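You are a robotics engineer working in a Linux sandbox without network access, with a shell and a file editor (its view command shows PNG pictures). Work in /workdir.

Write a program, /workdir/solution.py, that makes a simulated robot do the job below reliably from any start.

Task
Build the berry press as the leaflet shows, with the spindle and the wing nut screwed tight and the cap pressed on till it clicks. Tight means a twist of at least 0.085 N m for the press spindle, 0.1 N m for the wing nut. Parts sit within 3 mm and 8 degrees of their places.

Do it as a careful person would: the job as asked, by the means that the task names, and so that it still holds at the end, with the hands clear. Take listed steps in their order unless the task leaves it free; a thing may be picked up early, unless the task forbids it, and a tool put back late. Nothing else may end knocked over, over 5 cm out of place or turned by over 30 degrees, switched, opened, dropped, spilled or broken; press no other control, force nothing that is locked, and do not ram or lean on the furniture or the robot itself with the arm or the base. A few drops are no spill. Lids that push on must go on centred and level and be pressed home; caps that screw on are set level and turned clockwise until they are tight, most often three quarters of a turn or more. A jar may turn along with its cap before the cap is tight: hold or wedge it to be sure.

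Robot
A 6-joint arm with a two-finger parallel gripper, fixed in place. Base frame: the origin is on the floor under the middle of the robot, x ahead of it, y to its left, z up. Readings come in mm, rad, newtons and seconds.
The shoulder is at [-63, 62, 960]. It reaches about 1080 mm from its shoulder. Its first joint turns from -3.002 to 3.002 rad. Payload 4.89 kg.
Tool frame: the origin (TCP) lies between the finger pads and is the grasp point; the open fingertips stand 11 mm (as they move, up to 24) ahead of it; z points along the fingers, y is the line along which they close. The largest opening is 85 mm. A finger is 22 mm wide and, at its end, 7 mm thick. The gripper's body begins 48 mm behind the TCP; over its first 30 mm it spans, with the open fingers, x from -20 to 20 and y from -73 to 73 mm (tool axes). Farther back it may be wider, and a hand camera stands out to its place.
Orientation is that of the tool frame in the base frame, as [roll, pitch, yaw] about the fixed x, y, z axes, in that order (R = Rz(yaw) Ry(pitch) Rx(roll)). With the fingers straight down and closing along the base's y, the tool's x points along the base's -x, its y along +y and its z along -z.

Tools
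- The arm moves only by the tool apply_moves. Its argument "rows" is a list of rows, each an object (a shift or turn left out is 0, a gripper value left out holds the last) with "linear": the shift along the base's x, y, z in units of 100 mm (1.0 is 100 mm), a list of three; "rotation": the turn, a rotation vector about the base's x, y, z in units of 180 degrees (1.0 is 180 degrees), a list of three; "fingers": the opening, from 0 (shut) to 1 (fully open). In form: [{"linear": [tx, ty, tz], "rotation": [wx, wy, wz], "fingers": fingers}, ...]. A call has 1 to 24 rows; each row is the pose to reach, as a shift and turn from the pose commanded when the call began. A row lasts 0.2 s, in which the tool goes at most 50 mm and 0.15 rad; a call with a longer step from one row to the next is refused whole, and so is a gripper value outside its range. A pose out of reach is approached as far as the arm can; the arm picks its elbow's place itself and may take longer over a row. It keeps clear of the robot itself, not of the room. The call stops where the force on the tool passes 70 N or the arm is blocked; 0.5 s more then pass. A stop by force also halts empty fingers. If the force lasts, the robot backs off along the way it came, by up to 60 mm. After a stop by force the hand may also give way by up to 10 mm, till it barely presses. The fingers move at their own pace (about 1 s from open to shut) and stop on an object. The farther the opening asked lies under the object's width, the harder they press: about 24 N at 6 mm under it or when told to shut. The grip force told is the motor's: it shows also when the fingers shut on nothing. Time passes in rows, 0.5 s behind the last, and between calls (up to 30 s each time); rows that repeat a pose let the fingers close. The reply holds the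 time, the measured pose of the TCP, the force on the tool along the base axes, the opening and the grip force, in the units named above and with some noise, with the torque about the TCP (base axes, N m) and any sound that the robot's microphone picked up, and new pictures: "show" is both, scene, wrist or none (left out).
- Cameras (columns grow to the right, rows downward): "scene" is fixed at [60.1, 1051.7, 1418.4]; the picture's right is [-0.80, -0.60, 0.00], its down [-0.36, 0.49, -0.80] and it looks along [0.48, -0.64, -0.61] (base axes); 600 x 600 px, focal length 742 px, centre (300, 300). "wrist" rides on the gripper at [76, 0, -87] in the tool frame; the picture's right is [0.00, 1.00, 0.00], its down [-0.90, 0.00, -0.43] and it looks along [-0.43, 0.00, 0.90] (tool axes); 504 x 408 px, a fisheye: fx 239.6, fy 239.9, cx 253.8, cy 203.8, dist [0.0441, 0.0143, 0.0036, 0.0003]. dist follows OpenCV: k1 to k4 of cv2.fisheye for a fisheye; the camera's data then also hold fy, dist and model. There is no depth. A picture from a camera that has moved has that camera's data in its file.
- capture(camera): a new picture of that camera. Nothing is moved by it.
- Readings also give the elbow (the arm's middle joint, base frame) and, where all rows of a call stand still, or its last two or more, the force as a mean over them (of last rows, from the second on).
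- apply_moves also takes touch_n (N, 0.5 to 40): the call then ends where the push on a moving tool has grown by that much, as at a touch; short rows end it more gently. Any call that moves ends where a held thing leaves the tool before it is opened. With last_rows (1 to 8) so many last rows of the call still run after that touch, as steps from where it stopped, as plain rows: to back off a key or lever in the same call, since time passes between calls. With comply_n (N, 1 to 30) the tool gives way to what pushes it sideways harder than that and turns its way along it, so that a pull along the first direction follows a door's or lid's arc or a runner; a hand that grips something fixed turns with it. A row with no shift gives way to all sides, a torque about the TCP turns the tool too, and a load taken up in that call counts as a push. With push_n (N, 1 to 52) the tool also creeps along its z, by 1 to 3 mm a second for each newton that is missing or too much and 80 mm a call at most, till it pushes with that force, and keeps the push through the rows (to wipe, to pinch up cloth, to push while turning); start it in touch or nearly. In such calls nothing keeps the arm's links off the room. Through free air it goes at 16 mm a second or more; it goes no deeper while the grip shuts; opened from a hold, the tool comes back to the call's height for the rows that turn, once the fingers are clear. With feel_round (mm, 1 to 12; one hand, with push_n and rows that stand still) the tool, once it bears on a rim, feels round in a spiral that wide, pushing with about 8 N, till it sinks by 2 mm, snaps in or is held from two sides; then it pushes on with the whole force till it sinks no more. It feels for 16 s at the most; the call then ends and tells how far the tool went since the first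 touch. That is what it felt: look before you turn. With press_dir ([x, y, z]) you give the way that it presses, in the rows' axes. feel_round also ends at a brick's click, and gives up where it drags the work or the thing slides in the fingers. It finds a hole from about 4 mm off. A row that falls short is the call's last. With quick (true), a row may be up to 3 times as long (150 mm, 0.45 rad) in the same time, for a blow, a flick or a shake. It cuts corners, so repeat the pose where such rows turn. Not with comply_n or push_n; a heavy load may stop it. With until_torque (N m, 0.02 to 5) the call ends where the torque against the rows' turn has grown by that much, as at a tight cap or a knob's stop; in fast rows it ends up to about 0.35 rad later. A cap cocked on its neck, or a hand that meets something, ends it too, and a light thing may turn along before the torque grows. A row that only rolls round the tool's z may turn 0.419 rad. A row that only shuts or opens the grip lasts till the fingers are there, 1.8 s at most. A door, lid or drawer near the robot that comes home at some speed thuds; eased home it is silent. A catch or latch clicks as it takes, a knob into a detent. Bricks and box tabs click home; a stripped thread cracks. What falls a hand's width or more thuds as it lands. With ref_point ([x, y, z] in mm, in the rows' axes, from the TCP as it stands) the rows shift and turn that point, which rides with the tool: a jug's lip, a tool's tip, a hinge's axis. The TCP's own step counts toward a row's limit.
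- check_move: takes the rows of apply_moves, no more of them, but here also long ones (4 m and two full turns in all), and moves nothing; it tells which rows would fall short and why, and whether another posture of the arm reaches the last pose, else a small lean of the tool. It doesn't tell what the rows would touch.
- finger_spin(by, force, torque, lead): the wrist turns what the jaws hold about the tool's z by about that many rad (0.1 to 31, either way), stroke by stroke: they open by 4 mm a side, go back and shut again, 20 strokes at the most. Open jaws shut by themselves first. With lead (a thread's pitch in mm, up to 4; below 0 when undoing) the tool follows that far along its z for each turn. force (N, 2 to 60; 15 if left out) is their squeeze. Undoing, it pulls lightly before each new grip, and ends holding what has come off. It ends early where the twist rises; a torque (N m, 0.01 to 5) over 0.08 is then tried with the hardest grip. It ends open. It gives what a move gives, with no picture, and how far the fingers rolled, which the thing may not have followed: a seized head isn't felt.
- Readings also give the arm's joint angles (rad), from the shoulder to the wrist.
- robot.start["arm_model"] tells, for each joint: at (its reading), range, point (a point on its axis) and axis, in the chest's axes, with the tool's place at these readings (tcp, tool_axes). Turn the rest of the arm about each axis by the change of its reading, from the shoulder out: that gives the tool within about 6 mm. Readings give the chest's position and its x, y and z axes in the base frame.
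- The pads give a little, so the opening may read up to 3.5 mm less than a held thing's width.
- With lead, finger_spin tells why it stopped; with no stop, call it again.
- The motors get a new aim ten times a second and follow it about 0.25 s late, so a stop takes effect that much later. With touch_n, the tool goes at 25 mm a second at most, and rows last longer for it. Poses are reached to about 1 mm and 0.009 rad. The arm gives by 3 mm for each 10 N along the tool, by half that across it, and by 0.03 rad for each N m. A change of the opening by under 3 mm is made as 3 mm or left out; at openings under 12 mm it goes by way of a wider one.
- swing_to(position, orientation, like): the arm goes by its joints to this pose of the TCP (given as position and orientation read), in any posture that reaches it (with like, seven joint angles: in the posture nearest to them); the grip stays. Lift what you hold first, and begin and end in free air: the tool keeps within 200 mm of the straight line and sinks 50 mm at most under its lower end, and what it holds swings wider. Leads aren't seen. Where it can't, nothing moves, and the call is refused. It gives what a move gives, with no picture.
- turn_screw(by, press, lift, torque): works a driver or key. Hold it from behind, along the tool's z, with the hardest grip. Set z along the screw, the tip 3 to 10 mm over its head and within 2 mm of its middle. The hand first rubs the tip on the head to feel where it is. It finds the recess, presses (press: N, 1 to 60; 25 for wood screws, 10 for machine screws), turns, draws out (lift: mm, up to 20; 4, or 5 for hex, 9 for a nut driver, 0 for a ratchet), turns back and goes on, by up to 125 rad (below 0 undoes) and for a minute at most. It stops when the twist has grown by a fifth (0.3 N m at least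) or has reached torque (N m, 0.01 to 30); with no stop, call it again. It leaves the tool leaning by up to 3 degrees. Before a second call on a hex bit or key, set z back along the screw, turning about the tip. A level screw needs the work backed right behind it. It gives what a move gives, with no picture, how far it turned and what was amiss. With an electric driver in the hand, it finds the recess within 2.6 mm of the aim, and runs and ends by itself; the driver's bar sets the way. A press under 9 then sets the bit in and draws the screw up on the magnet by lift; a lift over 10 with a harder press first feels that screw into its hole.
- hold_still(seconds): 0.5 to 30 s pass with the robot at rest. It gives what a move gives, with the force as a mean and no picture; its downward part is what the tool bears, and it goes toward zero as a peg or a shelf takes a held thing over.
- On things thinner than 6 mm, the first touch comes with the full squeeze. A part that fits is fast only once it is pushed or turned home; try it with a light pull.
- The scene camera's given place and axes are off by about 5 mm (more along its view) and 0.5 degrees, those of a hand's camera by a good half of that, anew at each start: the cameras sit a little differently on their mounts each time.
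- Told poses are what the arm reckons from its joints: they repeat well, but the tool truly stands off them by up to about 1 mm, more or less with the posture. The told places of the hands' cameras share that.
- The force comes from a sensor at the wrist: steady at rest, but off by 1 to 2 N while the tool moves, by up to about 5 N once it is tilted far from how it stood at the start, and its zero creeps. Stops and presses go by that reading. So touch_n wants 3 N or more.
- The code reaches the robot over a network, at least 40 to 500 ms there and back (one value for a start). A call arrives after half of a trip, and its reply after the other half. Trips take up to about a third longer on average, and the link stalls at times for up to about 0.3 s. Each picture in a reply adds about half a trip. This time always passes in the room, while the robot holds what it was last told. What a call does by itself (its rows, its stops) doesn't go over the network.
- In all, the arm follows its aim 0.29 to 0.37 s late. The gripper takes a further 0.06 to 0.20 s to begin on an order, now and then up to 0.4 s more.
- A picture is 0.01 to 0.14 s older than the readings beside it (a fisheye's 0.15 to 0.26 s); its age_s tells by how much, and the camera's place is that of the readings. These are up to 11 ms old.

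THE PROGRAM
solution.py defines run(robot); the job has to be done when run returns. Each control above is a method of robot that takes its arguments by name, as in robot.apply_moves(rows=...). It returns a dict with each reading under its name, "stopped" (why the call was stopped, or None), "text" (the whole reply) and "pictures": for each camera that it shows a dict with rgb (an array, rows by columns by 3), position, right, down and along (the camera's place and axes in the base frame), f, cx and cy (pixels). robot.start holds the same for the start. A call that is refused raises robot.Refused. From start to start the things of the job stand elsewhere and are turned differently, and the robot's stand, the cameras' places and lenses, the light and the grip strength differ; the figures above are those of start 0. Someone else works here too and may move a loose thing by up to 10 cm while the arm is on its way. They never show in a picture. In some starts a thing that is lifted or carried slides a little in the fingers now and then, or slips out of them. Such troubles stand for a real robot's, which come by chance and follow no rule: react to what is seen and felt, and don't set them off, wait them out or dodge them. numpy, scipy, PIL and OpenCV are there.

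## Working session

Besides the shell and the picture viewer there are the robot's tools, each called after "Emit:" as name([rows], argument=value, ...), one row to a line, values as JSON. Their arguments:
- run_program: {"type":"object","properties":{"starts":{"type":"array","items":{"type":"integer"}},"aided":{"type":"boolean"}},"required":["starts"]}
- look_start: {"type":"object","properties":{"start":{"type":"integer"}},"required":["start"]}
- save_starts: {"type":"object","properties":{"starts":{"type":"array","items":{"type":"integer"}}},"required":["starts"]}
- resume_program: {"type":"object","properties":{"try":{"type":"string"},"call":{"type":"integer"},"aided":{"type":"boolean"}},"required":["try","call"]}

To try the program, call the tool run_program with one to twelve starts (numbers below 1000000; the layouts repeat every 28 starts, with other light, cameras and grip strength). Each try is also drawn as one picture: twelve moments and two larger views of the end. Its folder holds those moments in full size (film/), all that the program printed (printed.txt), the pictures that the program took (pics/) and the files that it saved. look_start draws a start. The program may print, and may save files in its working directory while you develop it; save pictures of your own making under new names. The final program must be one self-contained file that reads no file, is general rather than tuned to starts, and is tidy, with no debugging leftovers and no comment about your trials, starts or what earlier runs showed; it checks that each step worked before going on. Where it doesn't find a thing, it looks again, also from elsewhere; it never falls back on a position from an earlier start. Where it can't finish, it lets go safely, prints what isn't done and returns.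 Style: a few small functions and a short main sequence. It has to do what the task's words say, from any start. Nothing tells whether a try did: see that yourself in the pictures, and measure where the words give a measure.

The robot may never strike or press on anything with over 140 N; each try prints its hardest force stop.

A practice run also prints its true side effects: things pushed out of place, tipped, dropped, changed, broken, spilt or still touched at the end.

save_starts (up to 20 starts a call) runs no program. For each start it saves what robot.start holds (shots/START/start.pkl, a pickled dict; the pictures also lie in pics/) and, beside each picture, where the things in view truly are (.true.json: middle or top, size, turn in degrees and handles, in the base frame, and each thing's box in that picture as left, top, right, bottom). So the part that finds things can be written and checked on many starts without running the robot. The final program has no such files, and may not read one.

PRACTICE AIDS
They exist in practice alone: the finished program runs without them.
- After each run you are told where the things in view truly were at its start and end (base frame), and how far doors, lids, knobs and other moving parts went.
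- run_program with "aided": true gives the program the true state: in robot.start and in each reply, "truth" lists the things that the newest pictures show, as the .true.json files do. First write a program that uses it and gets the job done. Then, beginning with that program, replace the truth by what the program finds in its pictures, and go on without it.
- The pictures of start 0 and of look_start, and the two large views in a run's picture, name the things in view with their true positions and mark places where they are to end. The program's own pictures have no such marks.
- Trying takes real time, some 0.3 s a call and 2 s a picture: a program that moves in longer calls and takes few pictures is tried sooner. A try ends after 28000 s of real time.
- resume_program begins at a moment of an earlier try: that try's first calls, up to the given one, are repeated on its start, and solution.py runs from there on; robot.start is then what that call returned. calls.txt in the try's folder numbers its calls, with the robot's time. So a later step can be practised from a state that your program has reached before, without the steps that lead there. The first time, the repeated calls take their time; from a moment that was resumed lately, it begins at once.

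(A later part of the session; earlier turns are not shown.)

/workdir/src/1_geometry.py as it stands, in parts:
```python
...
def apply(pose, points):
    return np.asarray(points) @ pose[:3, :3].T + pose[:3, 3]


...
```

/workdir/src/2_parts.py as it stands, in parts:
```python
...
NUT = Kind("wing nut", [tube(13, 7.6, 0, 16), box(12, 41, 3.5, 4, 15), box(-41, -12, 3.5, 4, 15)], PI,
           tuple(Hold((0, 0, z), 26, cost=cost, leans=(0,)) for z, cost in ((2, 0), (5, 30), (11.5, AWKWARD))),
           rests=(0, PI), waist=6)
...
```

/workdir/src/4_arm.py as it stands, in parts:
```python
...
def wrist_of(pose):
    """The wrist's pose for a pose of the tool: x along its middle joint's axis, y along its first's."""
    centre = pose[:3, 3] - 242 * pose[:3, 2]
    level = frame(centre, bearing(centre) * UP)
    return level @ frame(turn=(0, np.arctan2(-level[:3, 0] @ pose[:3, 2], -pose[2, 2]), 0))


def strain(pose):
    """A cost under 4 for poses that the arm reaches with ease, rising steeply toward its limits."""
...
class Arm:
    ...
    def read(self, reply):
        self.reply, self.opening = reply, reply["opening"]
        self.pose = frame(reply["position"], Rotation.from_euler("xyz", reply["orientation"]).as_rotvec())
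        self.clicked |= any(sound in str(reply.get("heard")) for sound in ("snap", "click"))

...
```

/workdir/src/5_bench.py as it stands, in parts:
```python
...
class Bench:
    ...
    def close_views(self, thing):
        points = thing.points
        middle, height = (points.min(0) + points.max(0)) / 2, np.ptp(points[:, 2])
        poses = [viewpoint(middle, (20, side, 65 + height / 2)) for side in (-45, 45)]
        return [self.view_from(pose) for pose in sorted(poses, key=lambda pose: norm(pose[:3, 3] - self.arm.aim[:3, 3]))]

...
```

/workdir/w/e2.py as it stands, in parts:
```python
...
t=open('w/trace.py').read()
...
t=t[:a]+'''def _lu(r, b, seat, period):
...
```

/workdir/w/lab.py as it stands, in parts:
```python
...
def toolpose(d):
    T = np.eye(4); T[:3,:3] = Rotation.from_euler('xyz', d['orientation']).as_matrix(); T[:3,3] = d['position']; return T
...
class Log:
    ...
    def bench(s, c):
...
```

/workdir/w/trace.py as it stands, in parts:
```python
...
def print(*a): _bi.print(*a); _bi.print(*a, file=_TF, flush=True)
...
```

Emit:
run_program(starts=[112,52,45,57,70,78,82,76,122], aided=true)

```text
start 112: the program ran to its end; ended at 273 s after 131 calls; force stops 0; side effects: none; picture: runs/029_start112/film.png
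truly, at the start (base frame, mm): iron press pan middle [494.0, 429.0, 769.0], turned 26.0 degrees; oak stave middle [413.0, 750.0, 785.0], turned 1.0 degrees; oak stave middle [414.0, 705.0, 785.0], turned 1.0 degrees; oak stave middle [414.0, 660.0, 785.0], turned 1.0 degrees; oak stave middle [415.0, 615.0, 785.0], turned 1.0 degrees; oak stave middle [416.0, 570.0, 785.0], turned 1.0 degrees; oak stave middle [473.0, 751.0, 785.0], turned 1.0 degrees; oak stave middle [474.0, 706.0, 785.0], turned 1.0 degrees; oak stave middle [474.0, 661.0, 785.0], turned 1.0 degrees; oak stave middle [475.0, 616.0, 785.0], turned 1.0 degrees; oak stave middle [476.0, 571.0, 785.0], turned 1.0 degrees; steel hoop middle [584.0, 663.0, 757.0], turned -89.0 degrees; pressing plate middle [602.0, 163.0, 783.0], turned -89.0 degrees; pressing block middle [496.0, 256.0, 757.0], turned -89.0 degrees; pressing block middle [394.0, 250.0, 757.0], turned -7.0 degrees; thrust washer middle [604.0, 58.0, 754.0], turned -32.0 degrees
truly, at the end (base frame, mm): iron press pan middle [494.0, 429.0, 769.0], turned 26.0 degrees; oak stave middle [413.0, 750.0, 785.0], turned 1.0 degrees; oak stave middle [414.0, 705.0, 785.0], turned 1.0 degrees; oak stave middle [414.0, 660.0, 785.0], turned 1.0 degrees; oak stave middle [415.0, 615.0, 785.0], turned 1.0 degrees; oak stave middle [416.0, 570.0, 785.0], turned 1.0 degrees; oak stave middle [473.0, 751.0, 785.0], turned 1.0 degrees; oak stave middle [474.0, 706.0, 785.0], turned 1.0 degrees; oak stave middle [474.0, 661.0, 785.0], turned 1.0 degrees; oak stave middle [475.0, 616.0, 785.0], turned 1.0 degrees; oak stave middle [476.0, 571.0, 785.0], turned 1.0 degrees; steel hoop middle [584.0, 663.0, 757.0], turned -89.0 degrees; pressing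 plate middle [602.0, 163.0, 783.0], turned -89.0 degrees; pressing block middle [496.0, 256.0, 757.0], turned -89.0 degrees; pressing block middle [394.0, 250.0, 757.0], turned -7.0 degrees; thrust washer middle [604.0, 58.0, 754.0], turned -32.0 degrees

start 52: the program ran to its end; ended at 267 s after 133 calls; force stops 0; side effects: none; picture: runs/029_start52/film.png
truly, at the start (base frame, mm): iron press pan middle [472.0, 541.0, 769.0], turned -173.0 degrees; oak stave middle [375.0, 850.0, 785.0], turned 0.0 degrees; oak stave middle [375.0, 805.0, 785.0], turned 0.0 degrees; oak stave middle [375.0, 760.0, 785.0], turned 0.0 degrees; oak stave middle [375.0, 715.0, 785.0], turned 0.0 degrees; oak stave middle [375.0, 670.0, 785.0], turned 0.0 degrees; oak stave middle [435.0, 850.0, 785.0], turned 0.0 degrees; oak stave middle [435.0, 805.0, 785.0], turned 0.0 degrees; oak stave middle [435.0, 760.0, 785.0], turned 0.0 degrees; oak stave middle [435.0, 715.0, 785.0], turned 0.0 degrees; oak stave middle [435.0, 670.0, 785.0], turned 0.0 degrees; steel hoop middle [545.0, 760.0, 757.0], turned -90.0 degrees; pressing plate middle [555.0, 260.0, 783.0], turned -90.0 degrees; pressing block middle [450.0, 355.0, 757.0], turned -90.0 degrees; pressing block middle [380.0, 355.0, 757.0], turned -90.0 degrees; thrust washer middle [369.0, 235.0, 754.0], turned 102.0 degrees
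truly, at the end (base frame, mm): iron press pan middle [472.0, 541.0, 769.0], turned -173.0 degrees; oak stave middle [375.0, 850.0, 785.0], turned 0.0 degrees; oak stave middle [375.0, 805.0, 785.0], turned 0.0 degrees; oak stave middle [375.0, 760.0, 785.0], turned 0.0 degrees; oak stave middle [375.0, 715.0, 785.0], turned 0.0 degrees; oak stave middle [375.0, 670.0, 785.0], turned 0.0 degrees; oak stave middle [435.0, 850.0, 785.0], turned 0.0 degrees; oak stave middle [435.0, 805.0, 785.0], turned 0.0 degrees; oak stave middle [435.0, 760.0, 785.0], turned 0.0 degrees; oak stave middle [435.0, 715.0, 785.0], turned 0.0 degrees; oak stave middle [435.0, 670.0, 785.0], turned 0.0 degrees; steel hoop middle [545.0, 760.0, 757.0], turned -90.0 degrees; pressing plate middle [555.0, 260.0, 783.0], turned -90.0 degrees; pressing block middle [450.0, 355.0, 757.0], turned -90.0 degrees; pressing block middle [380.0, 355.0, 757.0], turned -90.0 degrees; thrust washer middle [369.0, 235.0, 754.0], turned 102.0 degrees
the wing nut has moved

start 45: the program ran to its end; ended at 334 s after 157 calls; force stops 0; side effects: none; picture: runs/029_start45/film.png
truly, at the start (base frame, mm): iron press pan middle [639.0, 417.0, 769.0], turned -96.0 degrees; oak stave middle [475.0, 750.0, 785.0], turned 0.0 degrees; oak stave middle [475.0, 705.0, 785.0], turned 0.0 degrees; oak stave middle [475.0, 660.0, 785.0], turned 0.0 degrees; oak stave middle [475.0, 615.0, 785.0], turned 0.0 degrees; oak stave middle [475.0, 570.0, 785.0], turned 0.0 degrees; oak stave middle [535.0, 750.0, 785.0], turned 0.0 degrees; oak stave middle [535.0, 705.0, 785.0], turned 0.0 degrees; oak stave middle [535.0, 660.0, 785.0], turned 0.0 degrees; oak stave middle [535.0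, 615.0, 785.0], turned 0.0 degrees; oak stave middle [535.0, 570.0, 785.0], turned 0.0 degrees; steel hoop middle [645.0, 660.0, 757.0], turned -90.0 degrees; pressing plate middle [655.0, 160.0, 783.0], turned -90.0 degrees; pressing block middle [550.0, 255.0, 757.0], turned -90.0 degrees; pressing block middle [480.0, 255.0, 757.0], turned -90.0 degrees; thrust washer middle [464.0, 119.0, 754.0], turned -139.0 degrees
truly, at the end (base frame, mm): iron press pan middle [639.0, 417.0, 769.0], turned -96.0 degrees; oak stave middle [475.0, 750.0, 785.0], turned 0.0 degrees; oak stave middle [475.0, 705.0, 785.0], turned 0.0 degrees; oak stave middle [475.0, 660.0, 785.0], turned 0.0 degrees; oak stave middle [475.0, 615.0, 785.0], turned 0.0 degrees; oak stave middle [475.0, 570.0, 785.0], turned 0.0 degrees; oak stave middle [535.0, 750.0, 785.0], turned 0.0 degrees; oak stave middle [535.0, 705.0, 785.0], turned 0.0 degrees; oak stave middle [535.0, 660.0, 785.0], turned 0.0 degrees; oak stave middle [535.0, 615.0, 785.0], turned 0.0 degrees; oak stave middle [535.0, 570.0, 785.0], turned 0.0 degrees; steel hoop middle [645.0, 660.0, 757.0], turned -90.0 degrees; pressing plate middle [655.0, 160.0, 783.0], turned -90.0 degrees; pressing block middle [550.0, 255.0, 757.0], turned -90.0 degrees; pressing block middle [480.0, 255.0, 757.0], turned -90.0 degrees; thrust washer middle [464.0, 119.0, 754.0], turned -139.0 degrees

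start 57: the program ran to its end; ended at 314 s after 157 calls; force stops 0; side effects: none; picture: runs/029_start57/film.png
truly, at the start (base frame, mm): iron press pan middle [386.0, 595.0, 769.0], turned -72.0 degrees; oak stave middle [375.0, 900.0, 785.0], turned 0.0 degrees; oak stave middle [375.0, 855.0, 785.0], turned 0.0 degrees; oak stave middle [375.0, 810.0, 785.0], turned 0.0 degrees; oak stave middle [375.0, 765.0, 785.0], turned 0.0 degrees; oak stave middle [375.0, 720.0, 785.0], turned 0.0 degrees; oak stave middle [435.0, 900.0, 785.0], turned 0.0 degrees; oak stave middle [435.0, 855.0, 785.0], turned 0.0 degrees; oak stave middle [435.0, 810.0, 785.0], turned 0.0 degrees; oak stave middle [435.0, 765.0, 785.0], turned 0.0 degrees; oak stave middle [435.0, 720.0, 785.0], turned 0.0 degrees; steel hoop middle [545.0, 810.0, 757.0], turned -90.0 degrees; pressing plate middle [555.0, 310.0, 783.0], turned -90.0 degrees; pressing block middle [450.0, 405.0, 757.0], turned -90.0 degrees; pressing block middle [380.0, 405.0, 757.0], turned -90.0 degrees; thrust washer middle [351.0, 300.0, 754.0], turned -26.0 degrees
truly, at the end (base frame, mm): iron press pan middle [386.0, 595.0, 769.0], turned -72.0 degrees; oak stave middle [375.0, 900.0, 785.0], turned 0.0 degrees; oak stave middle [375.0, 855.0, 785.0], turned 0.0 degrees; oak stave middle [375.0, 810.0, 785.0], turned 0.0 degrees; oak stave middle [375.0, 765.0, 785.0], turned 0.0 degrees; oak stave middle [375.0, 720.0, 785.0], turned 0.0 degrees; oak stave middle [435.0, 900.0, 785.0], turned 0.0 degrees; oak stave middle [435.0, 855.0, 785.0], turned 0.0 degrees; oak stave middle [435.0, 810.0, 785.0], turned 0.0 degrees; oak stave middle [435.0, 765.0, 785.0], turned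 0.0 degrees; oak stave middle [435.0, 720.0, 785.0], turned 0.0 degrees; steel hoop middle [545.0, 810.0, 757.0], turned -90.0 degrees; pressing plate middle [555.0, 310.0, 783.0], turned -90.0 degrees; pressing block middle [450.0, 405.0, 757.0], turned -90.0 degrees; pressing block middle [380.0, 405.0, 757.0], turned -90.0 degrees; thrust washer middle [351.0, 300.0, 754.0], turned -26.0 degrees

start 70: the program ran to its end; ended at 405 s after 207 calls; force stops 12, the hardest at 397 N; side effects: none; picture: runs/029_start70/film.png
truly, at the start (base frame, mm): iron press pan middle [439.0, 578.0, 769.0], turned 43.0 degrees; oak stave middle [325.0, 900.0, 785.0], turned 0.0 degrees; oak stave middle [325.0, 855.0, 785.0], turned 0.0 degrees; oak stave middle [325.0, 810.0, 785.0], turned 0.0 degrees; oak stave middle [325.0, 765.0, 785.0], turned 0.0 degrees; oak stave middle [325.0, 720.0, 785.0], turned 0.0 degrees; oak stave middle [385.0, 900.0, 785.0], turned 0.0 degrees; oak stave middle [385.0, 855.0, 785.0], turned 0.0 degrees; oak stave middle [385.0, 810.0, 785.0], turned 0.0 degrees; oak stave middle [385.0, 765.0, 785.0], turned 0.0 degrees; oak stave middle [385.0, 720.0, 785.0], turned 0.0 degrees; steel hoop middle [495.0, 810.0, 757.0], turned -90.0 degrees; pressing plate middle [505.0, 310.0, 783.0], turned -90.0 degrees; pressing block middle [400.0, 405.0, 757.0], turned -90.0 degrees; pressing block middle [296.0, 385.0, 757.0], turned 37.0 degrees; thrust washer middle [498.0, 138.0, 744.0], turned -102.0 degrees
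truly, at the end (base frame, mm): iron press pan middle [439.0, 578.0, 769.0], turned 43.0 degrees; oak stave middle [325.0, 900.0, 785.0], turned 0.0 degrees; oak stave middle [325.0, 855.0, 785.0], turned 0.0 degrees; oak stave middle [325.0, 810.0, 785.0], turned 0.0 degrees; oak stave middle [325.0, 765.0, 785.0], turned 0.0 degrees; oak stave middle [325.0, 720.0, 785.0], turned 0.0 degrees; oak stave middle [385.0, 900.0, 785.0], turned 0.0 degrees; oak stave middle [385.0, 855.0, 785.0], turned 0.0 degrees; oak stave middle [385.0, 810.0, 785.0], turned 0.0 degrees; oak stave middle [385.0, 765.0, 785.0], turned 0.0 degrees; oak stave middle [385.0, 720.0, 785.0], turned 0.0 degrees; steel hoop middle [495.0, 810.0, 757.0], turned -90.0 degrees; pressing plate middle [505.0, 310.0, 783.0], turned -90.0 degrees; pressing block middle [413.0, 412.0, 757.0], turned -50.0 degrees; pressing block middle [296.0, 385.0, 757.0], turned 37.0 degrees; thrust washer middle [498.0, 138.0, 744.0], turned -102.0 degrees
the arm stopped on its way (stopped in row 2: the force on the tool passed its limit at 322 N (the readings are from after the stop); the commanded pose is now the measured one)
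the arm stopped on its way (stopped in row 6: the force on the tool passed its limit at 217 N (the readings are from after the stop); the commanded pose is now the measured one)
the arm stopped on its way (stopped in row 1: the force on the tool passed its limit at 89 N (the readings are from after the stop); the commanded pose is now the measured one)
the arm stopped on its way (stopped in row 7: the force on the tool passed its limit at 180 N (the readings are from after the stop); the commanded pose is now the measured one)
the wing nut slipped out of the fingers
the wing nut slipped out of the fingers
the wing nut slipped out of the fingers
the arm stopped on its way (stopped in row 1: the force on the tool passed its limit at 397 N (the readings are from after the stop); the commanded pose is now the measured one)
the arm stopped on its way (stopped in row 1: the force on the tool passed its limit at 266 N (the readings are from after the stop); the commanded pose is now the measured one)
the cap has moved
the cap has moved
the fingers missed the cap

start 78: the program ran to its end; ended at 320 s after 153 calls; force stops 0; side effects: none; picture: runs/029_start78/film.png
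truly, at the start (base frame, mm): iron press pan middle [362.0, 542.0, 769.0], turned 13.0 degrees; oak stave middle [325.0, 850.0, 785.0], turned 0.0 degrees; oak stave middle [325.0, 805.0, 785.0], turned 0.0 degrees; oak stave middle [325.0, 760.0, 785.0], turned 0.0 degrees; oak stave middle [325.0, 715.0, 785.0], turned 0.0 degrees; oak stave middle [325.0, 670.0, 785.0], turned 0.0 degrees; oak stave middle [385.0, 850.0, 785.0], turned 0.0 degrees; oak stave middle [385.0, 805.0, 785.0], turned 0.0 degrees; oak stave middle [385.0, 760.0, 785.0], turned 0.0 degrees; oak stave middle [385.0, 715.0, 785.0], turned 0.0 degrees; oak stave middle [385.0, 670.0, 785.0], turned 0.0 degrees; steel hoop middle [495.0, 760.0, 757.0], turned -90.0 degrees; pressing plate middle [505.0, 260.0, 783.0], turned -90.0 degrees; pressing block middle [400.0, 355.0, 757.0], turned -90.0 degrees; pressing block middle [300.0, 369.0, 757.0], turned 1.0 degrees; thrust washer middle [425.0, 95.0, 744.0], turned -87.0 degrees
truly, at the end (base frame, mm): iron press pan middle [362.0, 542.0, 769.0], turned 13.0 degrees; oak stave middle [325.0, 850.0, 785.0], turned 0.0 degrees; oak stave middle [325.0, 805.0, 785.0], turned 0.0 degrees; oak stave middle [325.0, 760.0, 785.0], turned 0.0 degrees; oak stave middle [325.0, 715.0, 785.0], turned 0.0 degrees; oak stave middle [325.0, 670.0, 785.0], turned 0.0 degrees; oak stave middle [385.0, 850.0, 785.0], turned 0.0 degrees; oak stave middle [385.0, 805.0, 785.0], turned 0.0 degrees; oak stave middle [385.0, 760.0, 785.0], turned 0.0 degrees; oak stave middle [385.0, 715.0, 785.0], turned 0.0 degrees; oak stave middle [385.0, 670.0, 785.0], turned 0.0 degrees; steel hoop middle [495.0, 760.0, 757.0], turned -90.0 degrees; pressing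 plate middle [505.0, 260.0, 783.0], turned -90.0 degrees; pressing block middle [400.0, 355.0, 757.0], turned -90.0 degrees; pressing block middle [300.0, 369.0, 757.0], turned 1.0 degrees; thrust washer middle [425.0, 95.0, 744.0], turned -87.0 degrees

start 82: the program ran to its end; ended at 509 s after 199 calls; force stops 0; side effects: none; picture: runs/029_start82/film.png
truly, at the start (base frame, mm): iron press pan middle [325.0, 554.0, 769.0], turned 81.0 degrees; oak stave middle [325.0, 850.0, 785.0], turned 0.0 degrees; oak stave middle [325.0, 805.0, 785.0], turned 0.0 degrees; oak stave middle [325.0, 760.0, 785.0], turned 0.0 degrees; oak stave middle [325.0, 715.0, 785.0], turned 0.0 degrees; oak stave middle [325.0, 670.0, 785.0], turned 0.0 degrees; oak stave middle [385.0, 850.0, 785.0], turned 0.0 degrees; oak stave middle [385.0, 805.0, 785.0], turned 0.0 degrees; oak stave middle [385.0, 760.0, 785.0], turned 0.0 degrees; oak stave middle [385.0, 715.0, 785.0], turned 0.0 degrees; oak stave middle [385.0, 670.0, 785.0], turned 0.0 degrees; steel hoop middle [495.0, 760.0, 757.0], turned -90.0 degrees; pressing plate middle [505.0, 260.0, 783.0], turned -90.0 degrees; pressing block middle [400.0, 355.0, 757.0], turned -90.0 degrees; pressing block middle [299.0, 343.0, 757.0], turned 125.0 degrees; thrust washer middle [400.0, 265.0, 754.0], turned -90.0 degrees
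truly, at the end (base frame, mm): iron press pan middle [325.0, 554.0, 769.0], turned 81.0 degrees; oak stave middle [325.0, 850.0, 785.0], turned 0.0 degrees; oak stave middle [325.0, 805.0, 785.0], turned 0.0 degrees; oak stave middle [325.0, 760.0, 785.0], turned 0.0 degrees; oak stave middle [325.0, 715.0, 785.0], turned 0.0 degrees; oak stave middle [325.0, 670.0, 785.0], turned 0.0 degrees; oak stave middle [385.0, 850.0, 785.0], turned 0.0 degrees; oak stave middle [385.0, 805.0, 785.0], turned 0.0 degrees; oak stave middle [385.0, 760.0, 785.0], turned 0.0 degrees; oak stave middle [385.0, 715.0, 785.0], turned 0.0 degrees; oak stave middle [385.0, 670.0, 785.0], turned 0.0 degrees; steel hoop middle [495.0, 760.0, 757.0], turned -90.0 degrees; pressing plate middle [505.0, 260.0, 783.0], turned -90.0 degrees; pressing block middle [400.0, 355.0, 757.0], turned -90.0 degrees; pressing block middle [299.0, 343.0, 757.0], turned 125.0 degrees; thrust washer middle [411.0, 224.0, 754.0], turned -92.0 degrees
the wing nut slipped out of the fingers

start 76: the program ran to its end; ended at 161 s after 92 calls; force stops 4, the hardest at 188 N; side effects: none; picture: runs/029_start76/film.png
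truly, at the start (base frame, mm): iron press pan middle [324.0, 529.0, 769.0], turned 53.0 degrees; oak stave middle [325.0, 850.0, 785.0], turned 0.0 degrees; oak stave middle [325.0, 805.0, 785.0], turned 0.0 degrees; oak stave middle [325.0, 760.0, 785.0], turned 0.0 degrees; oak stave middle [325.0, 715.0, 785.0], turned 0.0 degrees; oak stave middle [325.0, 670.0, 785.0], turned 0.0 degrees; oak stave middle [385.0, 850.0, 785.0], turned 0.0 degrees; oak stave middle [385.0, 805.0, 785.0], turned 0.0 degrees; oak stave middle [385.0, 760.0, 785.0], turned 0.0 degrees; oak stave middle [385.0, 715.0, 785.0], turned 0.0 degrees; oak stave middle [385.0, 670.0, 785.0], turned 0.0 degrees; steel hoop middle [495.0, 760.0, 757.0], turned -90.0 degrees; pressing plate middle [505.0, 260.0, 783.0], turned -90.0 degrees; pressing block middle [400.0, 355.0, 757.0], turned -90.0 degrees; pressing block middle [330.0, 355.0, 757.0], turned -90.0 degrees; thrust washer middle [400.0, 265.0, 754.0], turned -90.0 degrees
truly, at the end (base frame, mm): iron press pan middle [325.0, 529.0, 769.0], turned 53.0 degrees; oak stave middle [325.0, 850.0, 785.0], turned 0.0 degrees; oak stave middle [325.0, 805.0, 785.0], turned 0.0 degrees; oak stave middle [326.0, 760.0, 785.0], turned 0.0 degrees; oak stave middle [326.0, 715.0, 785.0], turned 0.0 degrees; oak stave middle [326.0, 670.0, 785.0], turned 0.0 degrees; oak stave middle [385.0, 851.0, 785.0], turned 0.0 degrees; oak stave middle [385.0, 806.0, 785.0], turned 0.0 degrees; oak stave middle [386.0, 761.0, 785.0], turned 0.0 degrees; oak stave middle [386.0, 716.0, 785.0], turned 0.0 degrees; oak stave middle [386.0, 671.0, 785.0], turned 0.0 degrees; steel hoop middle [495.0, 761.0, 757.0], turned -90.0 degrees; pressing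 plate middle [507.0, 261.0, 783.0], turned -90.0 degrees; pressing block middle [402.0, 355.0, 757.0], turned -90.0 degrees; pressing block middle [338.0, 354.0, 757.0], turned -88.0 degrees; thrust washer middle [402.0, 265.0, 754.0], turned -90.0 degrees
the arm stopped on its way (stopped in row 2: the force on the tool passed its limit at 188 N (the readings are from after the stop); the commanded pose is now the measured one)
the arm stopped on its way (stopped in row 2: the force on the tool passed its limit at 78 N (the readings are from after the stop); the commanded pose is now the measured one)
the arm stopped on its way (None)
the arm stopped on its way (None)
the arm stopped on its way (None)
the arm stopped on its way (None)
the arm stopped on its way (None)
the arm stopped on its way (None)
the arm stopped on its way (None)
the arm stopped on its way (None)
the arm stopped on its way (None)
the arm stopped on its way (None)

start 122: the program ran to its end; ended at 351 s after 169 calls; force stops 0; side effects: none; picture: runs/029_start122/film.png
truly, at the start (base frame, mm): iron press pan middle [555.0, 420.0, 769.0], turned -90.0 degrees; oak stave middle [425.0, 750.0, 785.0], turned 0.0 degrees; oak stave middle [425.0, 705.0, 785.0], turned 0.0 degrees; oak stave middle [425.0, 660.0, 785.0], turned 0.0 degrees; oak stave middle [425.0, 615.0, 785.0], turned 0.0 degrees; oak stave middle [425.0, 570.0, 785.0], turned 0.0 degrees; oak stave middle [485.0, 750.0, 785.0], turned 0.0 degrees; oak stave middle [485.0, 705.0, 785.0], turned 0.0 degrees; oak stave middle [485.0, 660.0, 785.0], turned 0.0 degrees; oak stave middle [485.0, 615.0, 785.0], turned 0.0 degrees; oak stave middle [485.0, 570.0, 785.0], turned 0.0 degrees;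 steel hoop middle [595.0, 660.0, 757.0], turned -90.0 degrees; pressing plate middle [605.0, 160.0, 783.0], turned -90.0 degrees; pressing block middle [390.0, 331.0, 757.0], turned -117.0 degrees; pressing block middle [430.0, 255.0, 757.0], turned -90.0 degrees; thrust washer middle [624.0, 58.0, 754.0], turned 83.0 degrees
truly, at the end (base frame, mm): iron press pan middle [555.0, 420.0, 769.0], turned -90.0 degrees; oak stave middle [425.0, 750.0, 785.0], turned 0.0 degrees; oak stave middle [425.0, 705.0, 785.0], turned 0.0 degrees; oak stave middle [425.0, 660.0, 785.0], turned 0.0 degrees; oak stave middle [425.0, 615.0, 785.0], turned 0.0 degrees; oak stave middle [425.0, 570.0, 785.0], turned 0.0 degrees; oak stave middle [485.0, 750.0, 785.0], turned 0.0 degrees; oak stave middle [485.0, 705.0, 785.0], turned 0.0 degrees; oak stave middle [485.0, 660.0, 785.0], turned 0.0 degrees; oak stave middle [485.0, 615.0, 785.0], turned 0.0 degrees; oak stave middle [485.0, 570.0, 785.0], turned 0.0 degrees; steel hoop middle [595.0, 660.0, 757.0], turned -90.0 degrees; pressing plate middle [605.0, 160.0, 783.0], turned -90.0 degrees; pressing block middle [390.0, 331.0, 757.0], turned -117.0 degrees; pressing block middle [430.0, 255.0, 757.0], turned -90.0 degrees; thrust washer middle [624.0, 58.0, 754.0], turned 83.0 degrees
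```

```bash
cd /workdir && for s in 76 70; do echo == $s; grep -v -E 'staves|^\[.*\]    (hoop|spindle|plate|block|cap|washer)' runs/029_start$s/trace.txt | sed -E 's/ +/ /g; s/ d\[.*//; s/\(the readings.*heard://; s/the commanded pose is now the measured one//' | cut -c1-210 | head -34; done
```

```text
== 76
[ 56.2 c33] stock board [425. 519. 740.] yaw -0.1 tilt 0.0 s 0.35 | pan [315.9 535. 749.7] yaw 53.0 tilt 0.0 s 0.48 mount [-0.9 0.8 -4. ] [ 0.1 -0.1 0. ]
[ 56.2 c33] wing nut [455.3 111.6 756. ] yaw -0.0 tilt 0.0 s 0.38
[ 98.2 c41] nut ends 2 [0.54, 0.43] slant 0 
[ 98.2 c41] measure True wing nut [455.8 112.7 740. ] yaw 152.2 tilt 0.0 s 0.52
[ 98.2 c41] grip w 26 yaw -28 lean 50 gap 2.4 | yaw -30 lean 65 gap 4.8 | cost 20 0 29
[ 102.4 c43] stayed wing nut True
[ 106.1 c44] feel -0.2 [-0.1 0.2] F [0.3, -0.1, -0.5] o 40.8
[ 118.3 c48] feel 5.1 touch [-0.1 0.4] F [1.5, 0.9, 1.3] o 26.0
[ 122.7 c51] call apply_moves {} stopped: stopped in row 2: the force on the tool passed its limit at 188 N  None [348.1, 245.5, 816.6] F [50.5, -8.3, -37.2] T [1.78, -6.74, -0.91] o 79.6 []
the arm stopped on its way (stopped in row 2: the force on the tool passed its limit at 188 N (the readings are from after the stop); )
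[ 123.5 c52] call apply_moves {} stopped: stopped in row 1: the force on the tool passed its limit at 101 N  None [354.7, 243.8, 815.9] F [63.8, -22.6, -5.0] T [3.55, -3.65, 0.64] o 80.0 []
[ 126.0 c53] call apply_moves {} stopped: stopped in row 5: the force on the tool passed its limit at 94 N  None [391.8, 234.1, 891.7] F [17.4, 14.8, -9.2] T [0.14, -1.33, -1.95] o 80.0 []
[ 127.2 c54] call apply_moves {} stopped: stopped in row 2: the force on the tool passed its limit at 78 N  None [399.0, 246.4, 864.0] F [17.8, 7.9, -22.2] T [-0.01, -2.81, -1.26] o 84.0 []
the arm stopped on its way (stopped in row 2: the force on the tool passed its limit at 78 N (the readings are from after the stop); )
the arm stopped on its way (None)
the arm stopped on its way (None)
[ 136.8 c66] measure False wing nut [325.7 219.8 795.2] yaw 153.0 tilt 128.8 s 0.03
the arm stopped on its way (None)
the arm stopped on its way (None)
the arm stopped on its way (None)
the arm stopped on its way (None)
the arm stopped on its way (None)
the arm stopped on its way (None)
the arm stopped on its way (None)
the arm stopped on its way (None)
[ 160.9 c92] cpu 39 views 24
== 70
[ 56.4 c32] stock board [425.9 568.8 740. ] yaw -0.1 tilt 0.0 s 0.43 | pan [432.3 585.3 749.8] yaw 42.5 tilt 0.0 s 0.56 mount [-1.3 -1.1 -3.1] [-0.7 0.1 -0.1]
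[ 56.4 c32] wing nut [333.6 174.7 755.8] yaw -0.0 tilt 0.0 s 0.49
[ 94.4 c36] measure False wing nut [335. 188. 734.9] yaw 23.4 tilt 4.1 s 0.03
[ 118.1 c52] nut ends 2 [0.56, 0.46] slant 0 
[ 118.1 c52] measure True wing nut [312.7 99.3 739.8] yaw 21.8 tilt 0.0 s 0.53
[ 118.1 c52] grip w 26 yaw 22 lean 50 gap 2.2 | yaw -30 lean 65 gap 4.8 | cost 21 0 30
[ 122.3 c54] stayed wing nut True
[ 126.0 c55] feel 0.1 [0.4 0.1] F [0.7, -1.0, 0.0] o 40.0
[ 137.9 c59] feel 5.6 touch [-0.3 -0.2] F [1.5, -1.2, 2.6] o 26.0
[ 140.3 c60] call apply_moves {'push_n': 10, 'press_dir': [0, 0, -1]} stopped: None heard: None [355.1, 255.0, 800.3] F [-0.1, 0.4, 8.1] T [0.21, 0.28, 0.08] o 26.0 []
[ 145.6 c63] call apply_moves {} stopped: stopped in row 2: the force on the tool passed its limit at 322 N  None [391.1, 256.3, 803.1] F [-32.8, 8.6, 47.2] T [10.45, 11.61, 4.76] o 81.2 []
the arm stopped on its way (stopped in row 2: the force on the tool passed its limit at 322 N (the readings are from after the stop); )
[ 146.9 c64] call apply_moves {} stopped: stopped in row 1: the force on the tool passed its limit at 92 N  None [403.0, 255.6, 801.2] F [16.4, -3.2, -13.1] T [2.13, -0.79, 0.47] o 81.6 []
[ 148.2 c65] call apply_moves {} stopped: stopped in row 3: the force on the tool passed its limit at 107 N  None [411.8, 254.1, 810.3] F [46.1, 22.7, 4.6] T [1.71, 0.66, -2.64] o 82.0 []
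[ 150.4 c66] call apply_moves {} stopped: stopped in row 6: the force on the tool passed its limit at 217 N  None [471.2, 248.7, 863.9] F [68.5, 5.6, -0.4] T [0.67, -0.59, -3.14] o 82.0 []
the arm stopped on its way (stopped in row 6: the force on the tool passed its limit at 217 N (the readings are from after the stop); )
[ 151.4 c67] call apply_moves {} stopped: stopped in row 1: the force on the tool passed its limit at 158 N  None [443.1, 246.9, 823.5] F [22.3, -4.3, -8.5] T [1.08, -2.89, -1.69] o 80.0 []
[ 154.3 c69] call apply_moves {} stopped: stopped in row 1: the force on the tool passed its limit at 89 N  None [446.2, 249.3, 879.1] F [21.5, 6.6, -1.2] T [0.28, -0.29, -1.35] o 77.6 []
the arm stopped on its way (stopped in row 1: the force on the tool passed its limit at 89 N (the readings are from after the stop); )
[ 159.1 c72] call apply_moves {} stopped: stopped in row 7: the force on the tool passed its limit at 180 N  None [491.2, 227.8, 879.6] F [43.0, 1.3, -6.3] T [0.13, -0.93, -1.88] o 80.3 []
the arm stopped on its way (stopped in row 7: the force on the tool passed its limit at 180 N (the readings are from after the stop); )
[ 159.8 c73] call apply_moves {} stopped: stopped in row 1: the force on the tool passed its limit at 112 N  None [470.9, 233.9, 858.5] F [2.7, -4.9, 1.8] T [0.39, 0.14, 0.2] o 85.2 []
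[ 160.6 c74] call apply_moves {} stopped: stopped in row 2: the arm was blocked (arm near the robot's body);  heard: None [467.4, 234.5, 863.0] F [2.4, -2.3, 3.6] T [0.39, 0.43, 0.04] o 77.2 []
[ 167.4 c78] measure False wing nut [361.4 251.6 785.9] yaw 151.4 tilt 70.0 s 0.06
[ 191.2 c94] nut ends 2 [0.58, 0.45] slant 180 changed
[ 191.2 c94] measure True wing nut [348.1 259.2 749.9] yaw 150.2 tilt 0.0 s 0.48
[ 191.2 c94] grip w 26 yaw -30 lean 40 gap 3.8 | yaw -30 lean 74 gap 9.6 | cost 0 1 20
[ 195.8 c96] stayed wing nut True
[ 199.3 c97] feel -0.4 [ 0.4 -0.4] F [0.5, -0.4, 1.2] o 40.0
[ 202.0 c99] call apply_moves {} stopped: stopped in row 4: the held thing left the tool;  heard: None [335.0, 267.0, 797.6] F [0.9, -0.5, 0.7] T [0.06, 0.16, -0.02] o 0.0 []
the wing nut slipped out of the fingers
[ 217.8 c109] nut ends 2 [0.59, 0.43] slant 180 
[ 217.8 c109] measure True wing nut [347.8 259.3 766. ] yaw -0.0 tilt 0.0 s 0.55
[ 217.8 c109] grip w 26 yaw -30 lean 50 gap 2.3 | yaw -30 lean 65 gap 10.0 | cost 0 1 30
```

View /workdir/runs/029_start76/film.png

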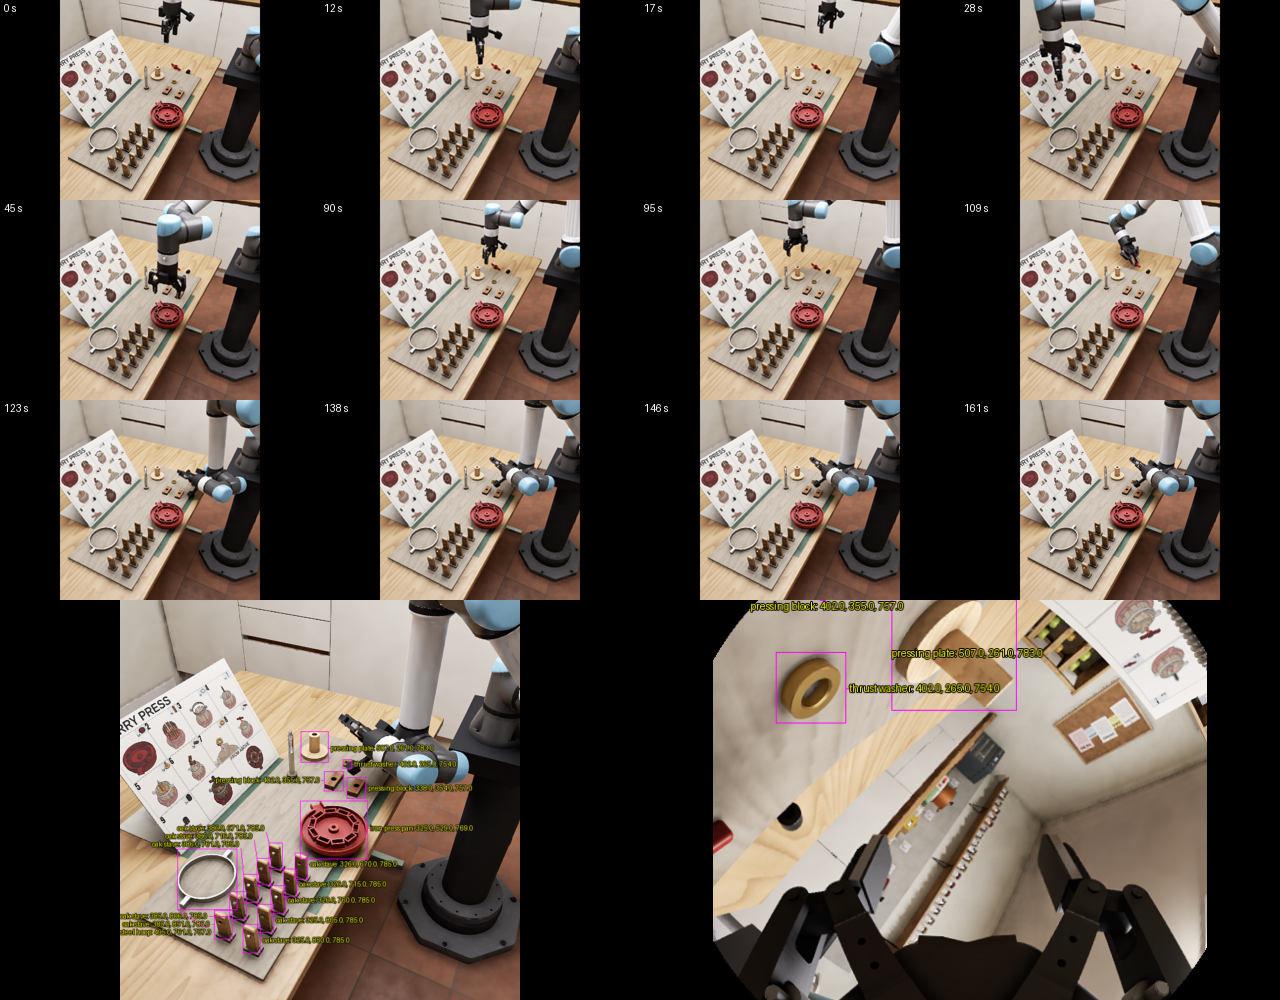

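```bash
cd /workdir/w && cat > t53.py <<'E'
exec(open('/workdir/w/lab.py').read())
k='out of reach, approached as far as the arm can'
for run,cs in (('029_start76',range(44,57)),('029_start70',range(56,66))):
    L=Log(run); print(run)
    for c in cs:
        if c not in L.calls: continue
        y=L.calls[c][4]; p=toolpose(y); w=wrist_of(p); r=apply(w,(-99.7,-133.3,0))
        print(c,p[:3,3].round(),'z',p[:3,2].round(2),'q',np.delete(y['joint angles'],2).round(2),'end',r.round(),'strain %.0f'%strain(p),str(y.get(k,''))[:90],str(y['stopped'])[:40],[x for x in y if 'lean' in x or 'hardest' in x])
E
python3 t53.py; sed -n 48,53p ../runs/029_start76/calls.txt | cut -c1-700
```

```text
029_start76
44 [471. 105. 765.] z [-0.67  0.36 -0.65] q [-0.2   0.63  1.84  1.62  1.36  0.18] end [543. -99. 996.] strain 0  None []
45 [472. 104. 765.] z [-0.68  0.36 -0.65] q [-0.2   0.63  1.84  1.62  1.36  0.18] end [544. -99. 996.] strain 0  None []
46 [471. 105. 785.] z [-0.67  0.36 -0.65] q [-0.2   0.59  1.84  1.58  1.36  0.18] end [ 543.  -99. 1016.] strain 0  None []
47 [304. 231. 838.] z [ 0.78 -0.46 -0.43] q [1.01 0.53 2.6  3.2  2.7  1.49] end [176. 186. 936.] strain 1  None []
48 [305. 231. 800.] z [ 0.78 -0.45 -0.43] q [1.01 0.7  2.58 3.36 2.7  1.49] end [176. 186. 896.] strain 1  stopped in row 14: the force on the tool []
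49 [305. 231. 800.] z [ 0.78 -0.45 -0.43] q [1.01 0.7  2.58 3.36 2.7  1.49] end [176. 186. 896.] strain 1  None []
50 [304. 231. 840.] z [ 0.78 -0.45 -0.43] q [1.01 0.52 2.6  3.2  2.7  1.49] end [176. 185. 936.] strain 1  None []
51 [348. 246. 817.] z [ 0.83 -0.53 -0.17] q [0.98 0.87 2.44 3.44 2.96 1.94] end [203. 217. 848.] strain 2  stopped in row 2: the force on the tool  []
52 [355. 244. 816.] z [ 0.85 -0.51 -0.16] q [0.97 0.98 2.4  3.77 2.97 1.83] end [207. 215. 817.] strain 2  stopped in row 1: the force on the tool  []
53 [392. 234. 892.] z [ 0.78 -0.61 -0.14] q [0.88 0.66 2.41 3.29 3.   2.09] end [243. 221. 907.] strain 2  stopped in row 5: the force on the tool  []
54 [399. 246. 864.] z [ 0.79 -0.6  -0.13] q [0.88 0.79 2.36 3.42 3.   2.09] end [250. 233. 870.] strain 2  stopped in row 2: the force on the tool  []
55 [398. 248. 862.] z [ 0.79 -0.59 -0.13] q [0.89 0.8  2.35 3.46 3.   2.08] end [249. 234. 865.] strain 2  None []
56 [398. 248. 862.] z [ 0.79 -0.59 -0.13] q [0.89 0.8  2.35 3.46 3.   2.08] end [249. 233. 865.] strain 2 row 1 (row 1: joint 5 at its end (1 is at the shoulder); short by 20.0 mm and 0.0 rad) None []
029_start70
56 [330. 106. 765.] z [-0.71 -0.29 -0.64] q [ 0.09  0.48  2.14  1.77  1.79 -0.18] end [450.  37. 995.] strain 0  None []
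57 [328. 105. 784.] z [-0.71 -0.28 -0.65] q [ 0.09  0.43  2.14  1.73  1.79 -0.19] end [ 446.   35. 1016.] strain 0  None []
58 [356. 256. 838.] z [ 0.78 -0.45 -0.43] q [0.92 0.6  2.49 3.34 2.68 1.3 ] end [216. 208. 919.] strain 1  None []
59 [356. 255. 801.] z [ 0.78 -0.45 -0.42] q [0.93 0.76 2.47 3.47 2.69 1.3 ] end [215. 207. 879.] strain 1  stopped in row 14: the force on the tool []
60 [355. 255. 800.] z [ 0.79 -0.45 -0.42] q [0.93 0.76 2.47 3.48 2.7  1.3 ] end [214. 208. 877.] strain 1  None []
61 [355. 255. 800.] z [ 0.79 -0.45 -0.42] q [0.93 0.76 2.47 3.48 2.7  1.3 ] end [214. 208. 877.] strain 1  None []
62 [356. 255. 838.] z [ 0.79 -0.45 -0.42] q [0.93 0.62 2.49 3.37 2.7  1.29] end [215. 208. 915.] strain 1  None []
63 [391. 256. 803.] z [ 0.74 -0.56 -0.36] q [0.88 0.75 2.36 3.22 2.78 1.57] end [251. 232. 879.] strain 2  stopped in row 2: the force on the tool  []
64 [403. 256. 801.] z [ 0.75 -0.56 -0.37] q [0.85 0.78 2.35 3.32 2.76 1.62] end [259. 229. 871.] strain 2  stopped in row 1: the force on the tool  []
65 [412. 254. 810.] z [ 0.76 -0.59 -0.29] q [0.85 0.81 2.32 3.32 2.84 1.74] end [265. 235. 861.] strain 2  stopped in row 3: the force on the tool  []
48 118.3 s apply_moves
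49 119.4 s apply_moves
50 120.8 s apply_moves
51 122.7 s apply_moves
52 123.5 s apply_moves
53 126.0 s apply_moves
```

```bash
cd /workdir/w && cat > t58.py <<'E'
exec(open('/workdir/w/lab.py').read())
L=Log('029_start76'); b=L.bench(43); y=L.calls[50][4]; p=toolpose(y); nut=[t for t in b.loose if t.kind is NUT][0]
inh=inv(toolpose(L.calls[45][4]))@nut.pose; nut.pose=toolpose(L.calls[48][4])@inh
b.arm.aim=b.arm.pose=p; b.arm.opening=y['opening']
def follow(rows,o):
    for r in rows[:9]: print(r[:3,3].round(),r[:3,2].round(2),r[:3,0].round(2),'a %.0f'%np.degrees(np.arcsin(-wrist_of(r)[:3,1]@r[:3,2])))
    raise SystemExit
b.arm.follow=follow
print(L.calls[51][4]['text'])
b.close_views(nut)
E
python3 t58.py; ls ../runs/029_start76/film; python3 -c "
import cv2,glob,numpy as np
f=sorted(glob.glob('/workdir/runs/029_start76/film/*'));g=sorted(glob.glob('/workdir/runs/029_start70/film/*'));print(g)
a=cv2.imread(f[8]);print(a.shape)
cv2.imwrite('a.png',np.hstack([cv2.resize(cv2.imread(x)[:400,200:600],(700,700),interpolation=cv2.INTER_CUBIC) for x in (f[8],f[11])]))"
```

```text
time: 122.7
position: [348.1, 245.5, 816.6]
orientation: [1.927, 1.047, 1.318]
wrist_force: [50.5, -8.3, -37.2]
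torque: [1.78, -6.74, -0.91]
opening: 79.6
grip_force: 0.0
joint angles: [0.984, 0.874, 0.0, 2.438, 3.435, 2.965, 1.943]
elbow: [233.9, 274.9, 1233.0]
joints allow a turn about the tool's z of: [0.0, 0.0]
chest position: [-0.1, -0.2, 960.0]
chest axes: [[1.0, -0.0001, 0.0], [0.0001, 1.0, -0.0001], [0.0, 0.0001, 1.0]]
stops so far: 1, the hardest at 188 N
stopped in row 2: the force on the tool passed its limit at 188 N (the readings are from after the stop); the commanded pose is now the measured one
[304. 231. 840.] [ 0.78 -0.45 -0.43] [-0.37  0.21 -0.9 ] a 65
[304. 231. 840.] [ 0.78 -0.45 -0.43] [-0.37  0.21 -0.9 ] a 65
[307. 234. 845.] [ 0.74 -0.43 -0.51] [-0.47  0.2  -0.86] a 59
[309. 237. 849.] [ 0.7  -0.41 -0.59] [-0.57  0.18 -0.8 ] a 54
[311. 240. 854.] [ 0.65 -0.38 -0.66] [-0.66  0.15 -0.73] a 48
[314. 243. 859.] [ 0.59 -0.34 -0.73] [-0.74  0.12 -0.66] a 42
[316. 246. 863.] [ 0.53 -0.31 -0.79] [-0.81  0.08 -0.58] a 36
[318. 250. 868.] [ 0.46 -0.27 -0.84] [-0.87  0.04 -0.49] a 31
[320. 253. 873.] [ 0.39 -0.23 -0.89] [-0.92 -0.   -0.4 ] a 25
00_0s.png
01_12s.png
02_17s.png
03_28s.png
04_45s.png
05_90s.png
06_95s.png
07_109s.png
08_123s.png
09_138s.png
10_146s.png
11_161s.png
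['/workdir/runs/029_start70/film/00_0s.png', '/workdir/runs/029_start70/film/01_16s.png', '/workdir/runs/029_start70/film/02_40s.png', '/workdir/runs/029_start70/film/03_92s.png', '/workdir/runs/029_start70/film/04_110s.png', '/workdir/runs/029_start70/film/05_135s.png', '/workdir/runs/029_start70/film/06_167s.png', '/workdir/runs/029_start70/film/07_199s.png', '/workdir/runs/029_start70/film/08_238s.png', '/workdir/runs/029_start70/film/09_284s.png', '/workdir/runs/029_start70/film/10_359s.png', '/workdir/runs/029_start70/film/11_405s.png']
(400, 640, 3)
```

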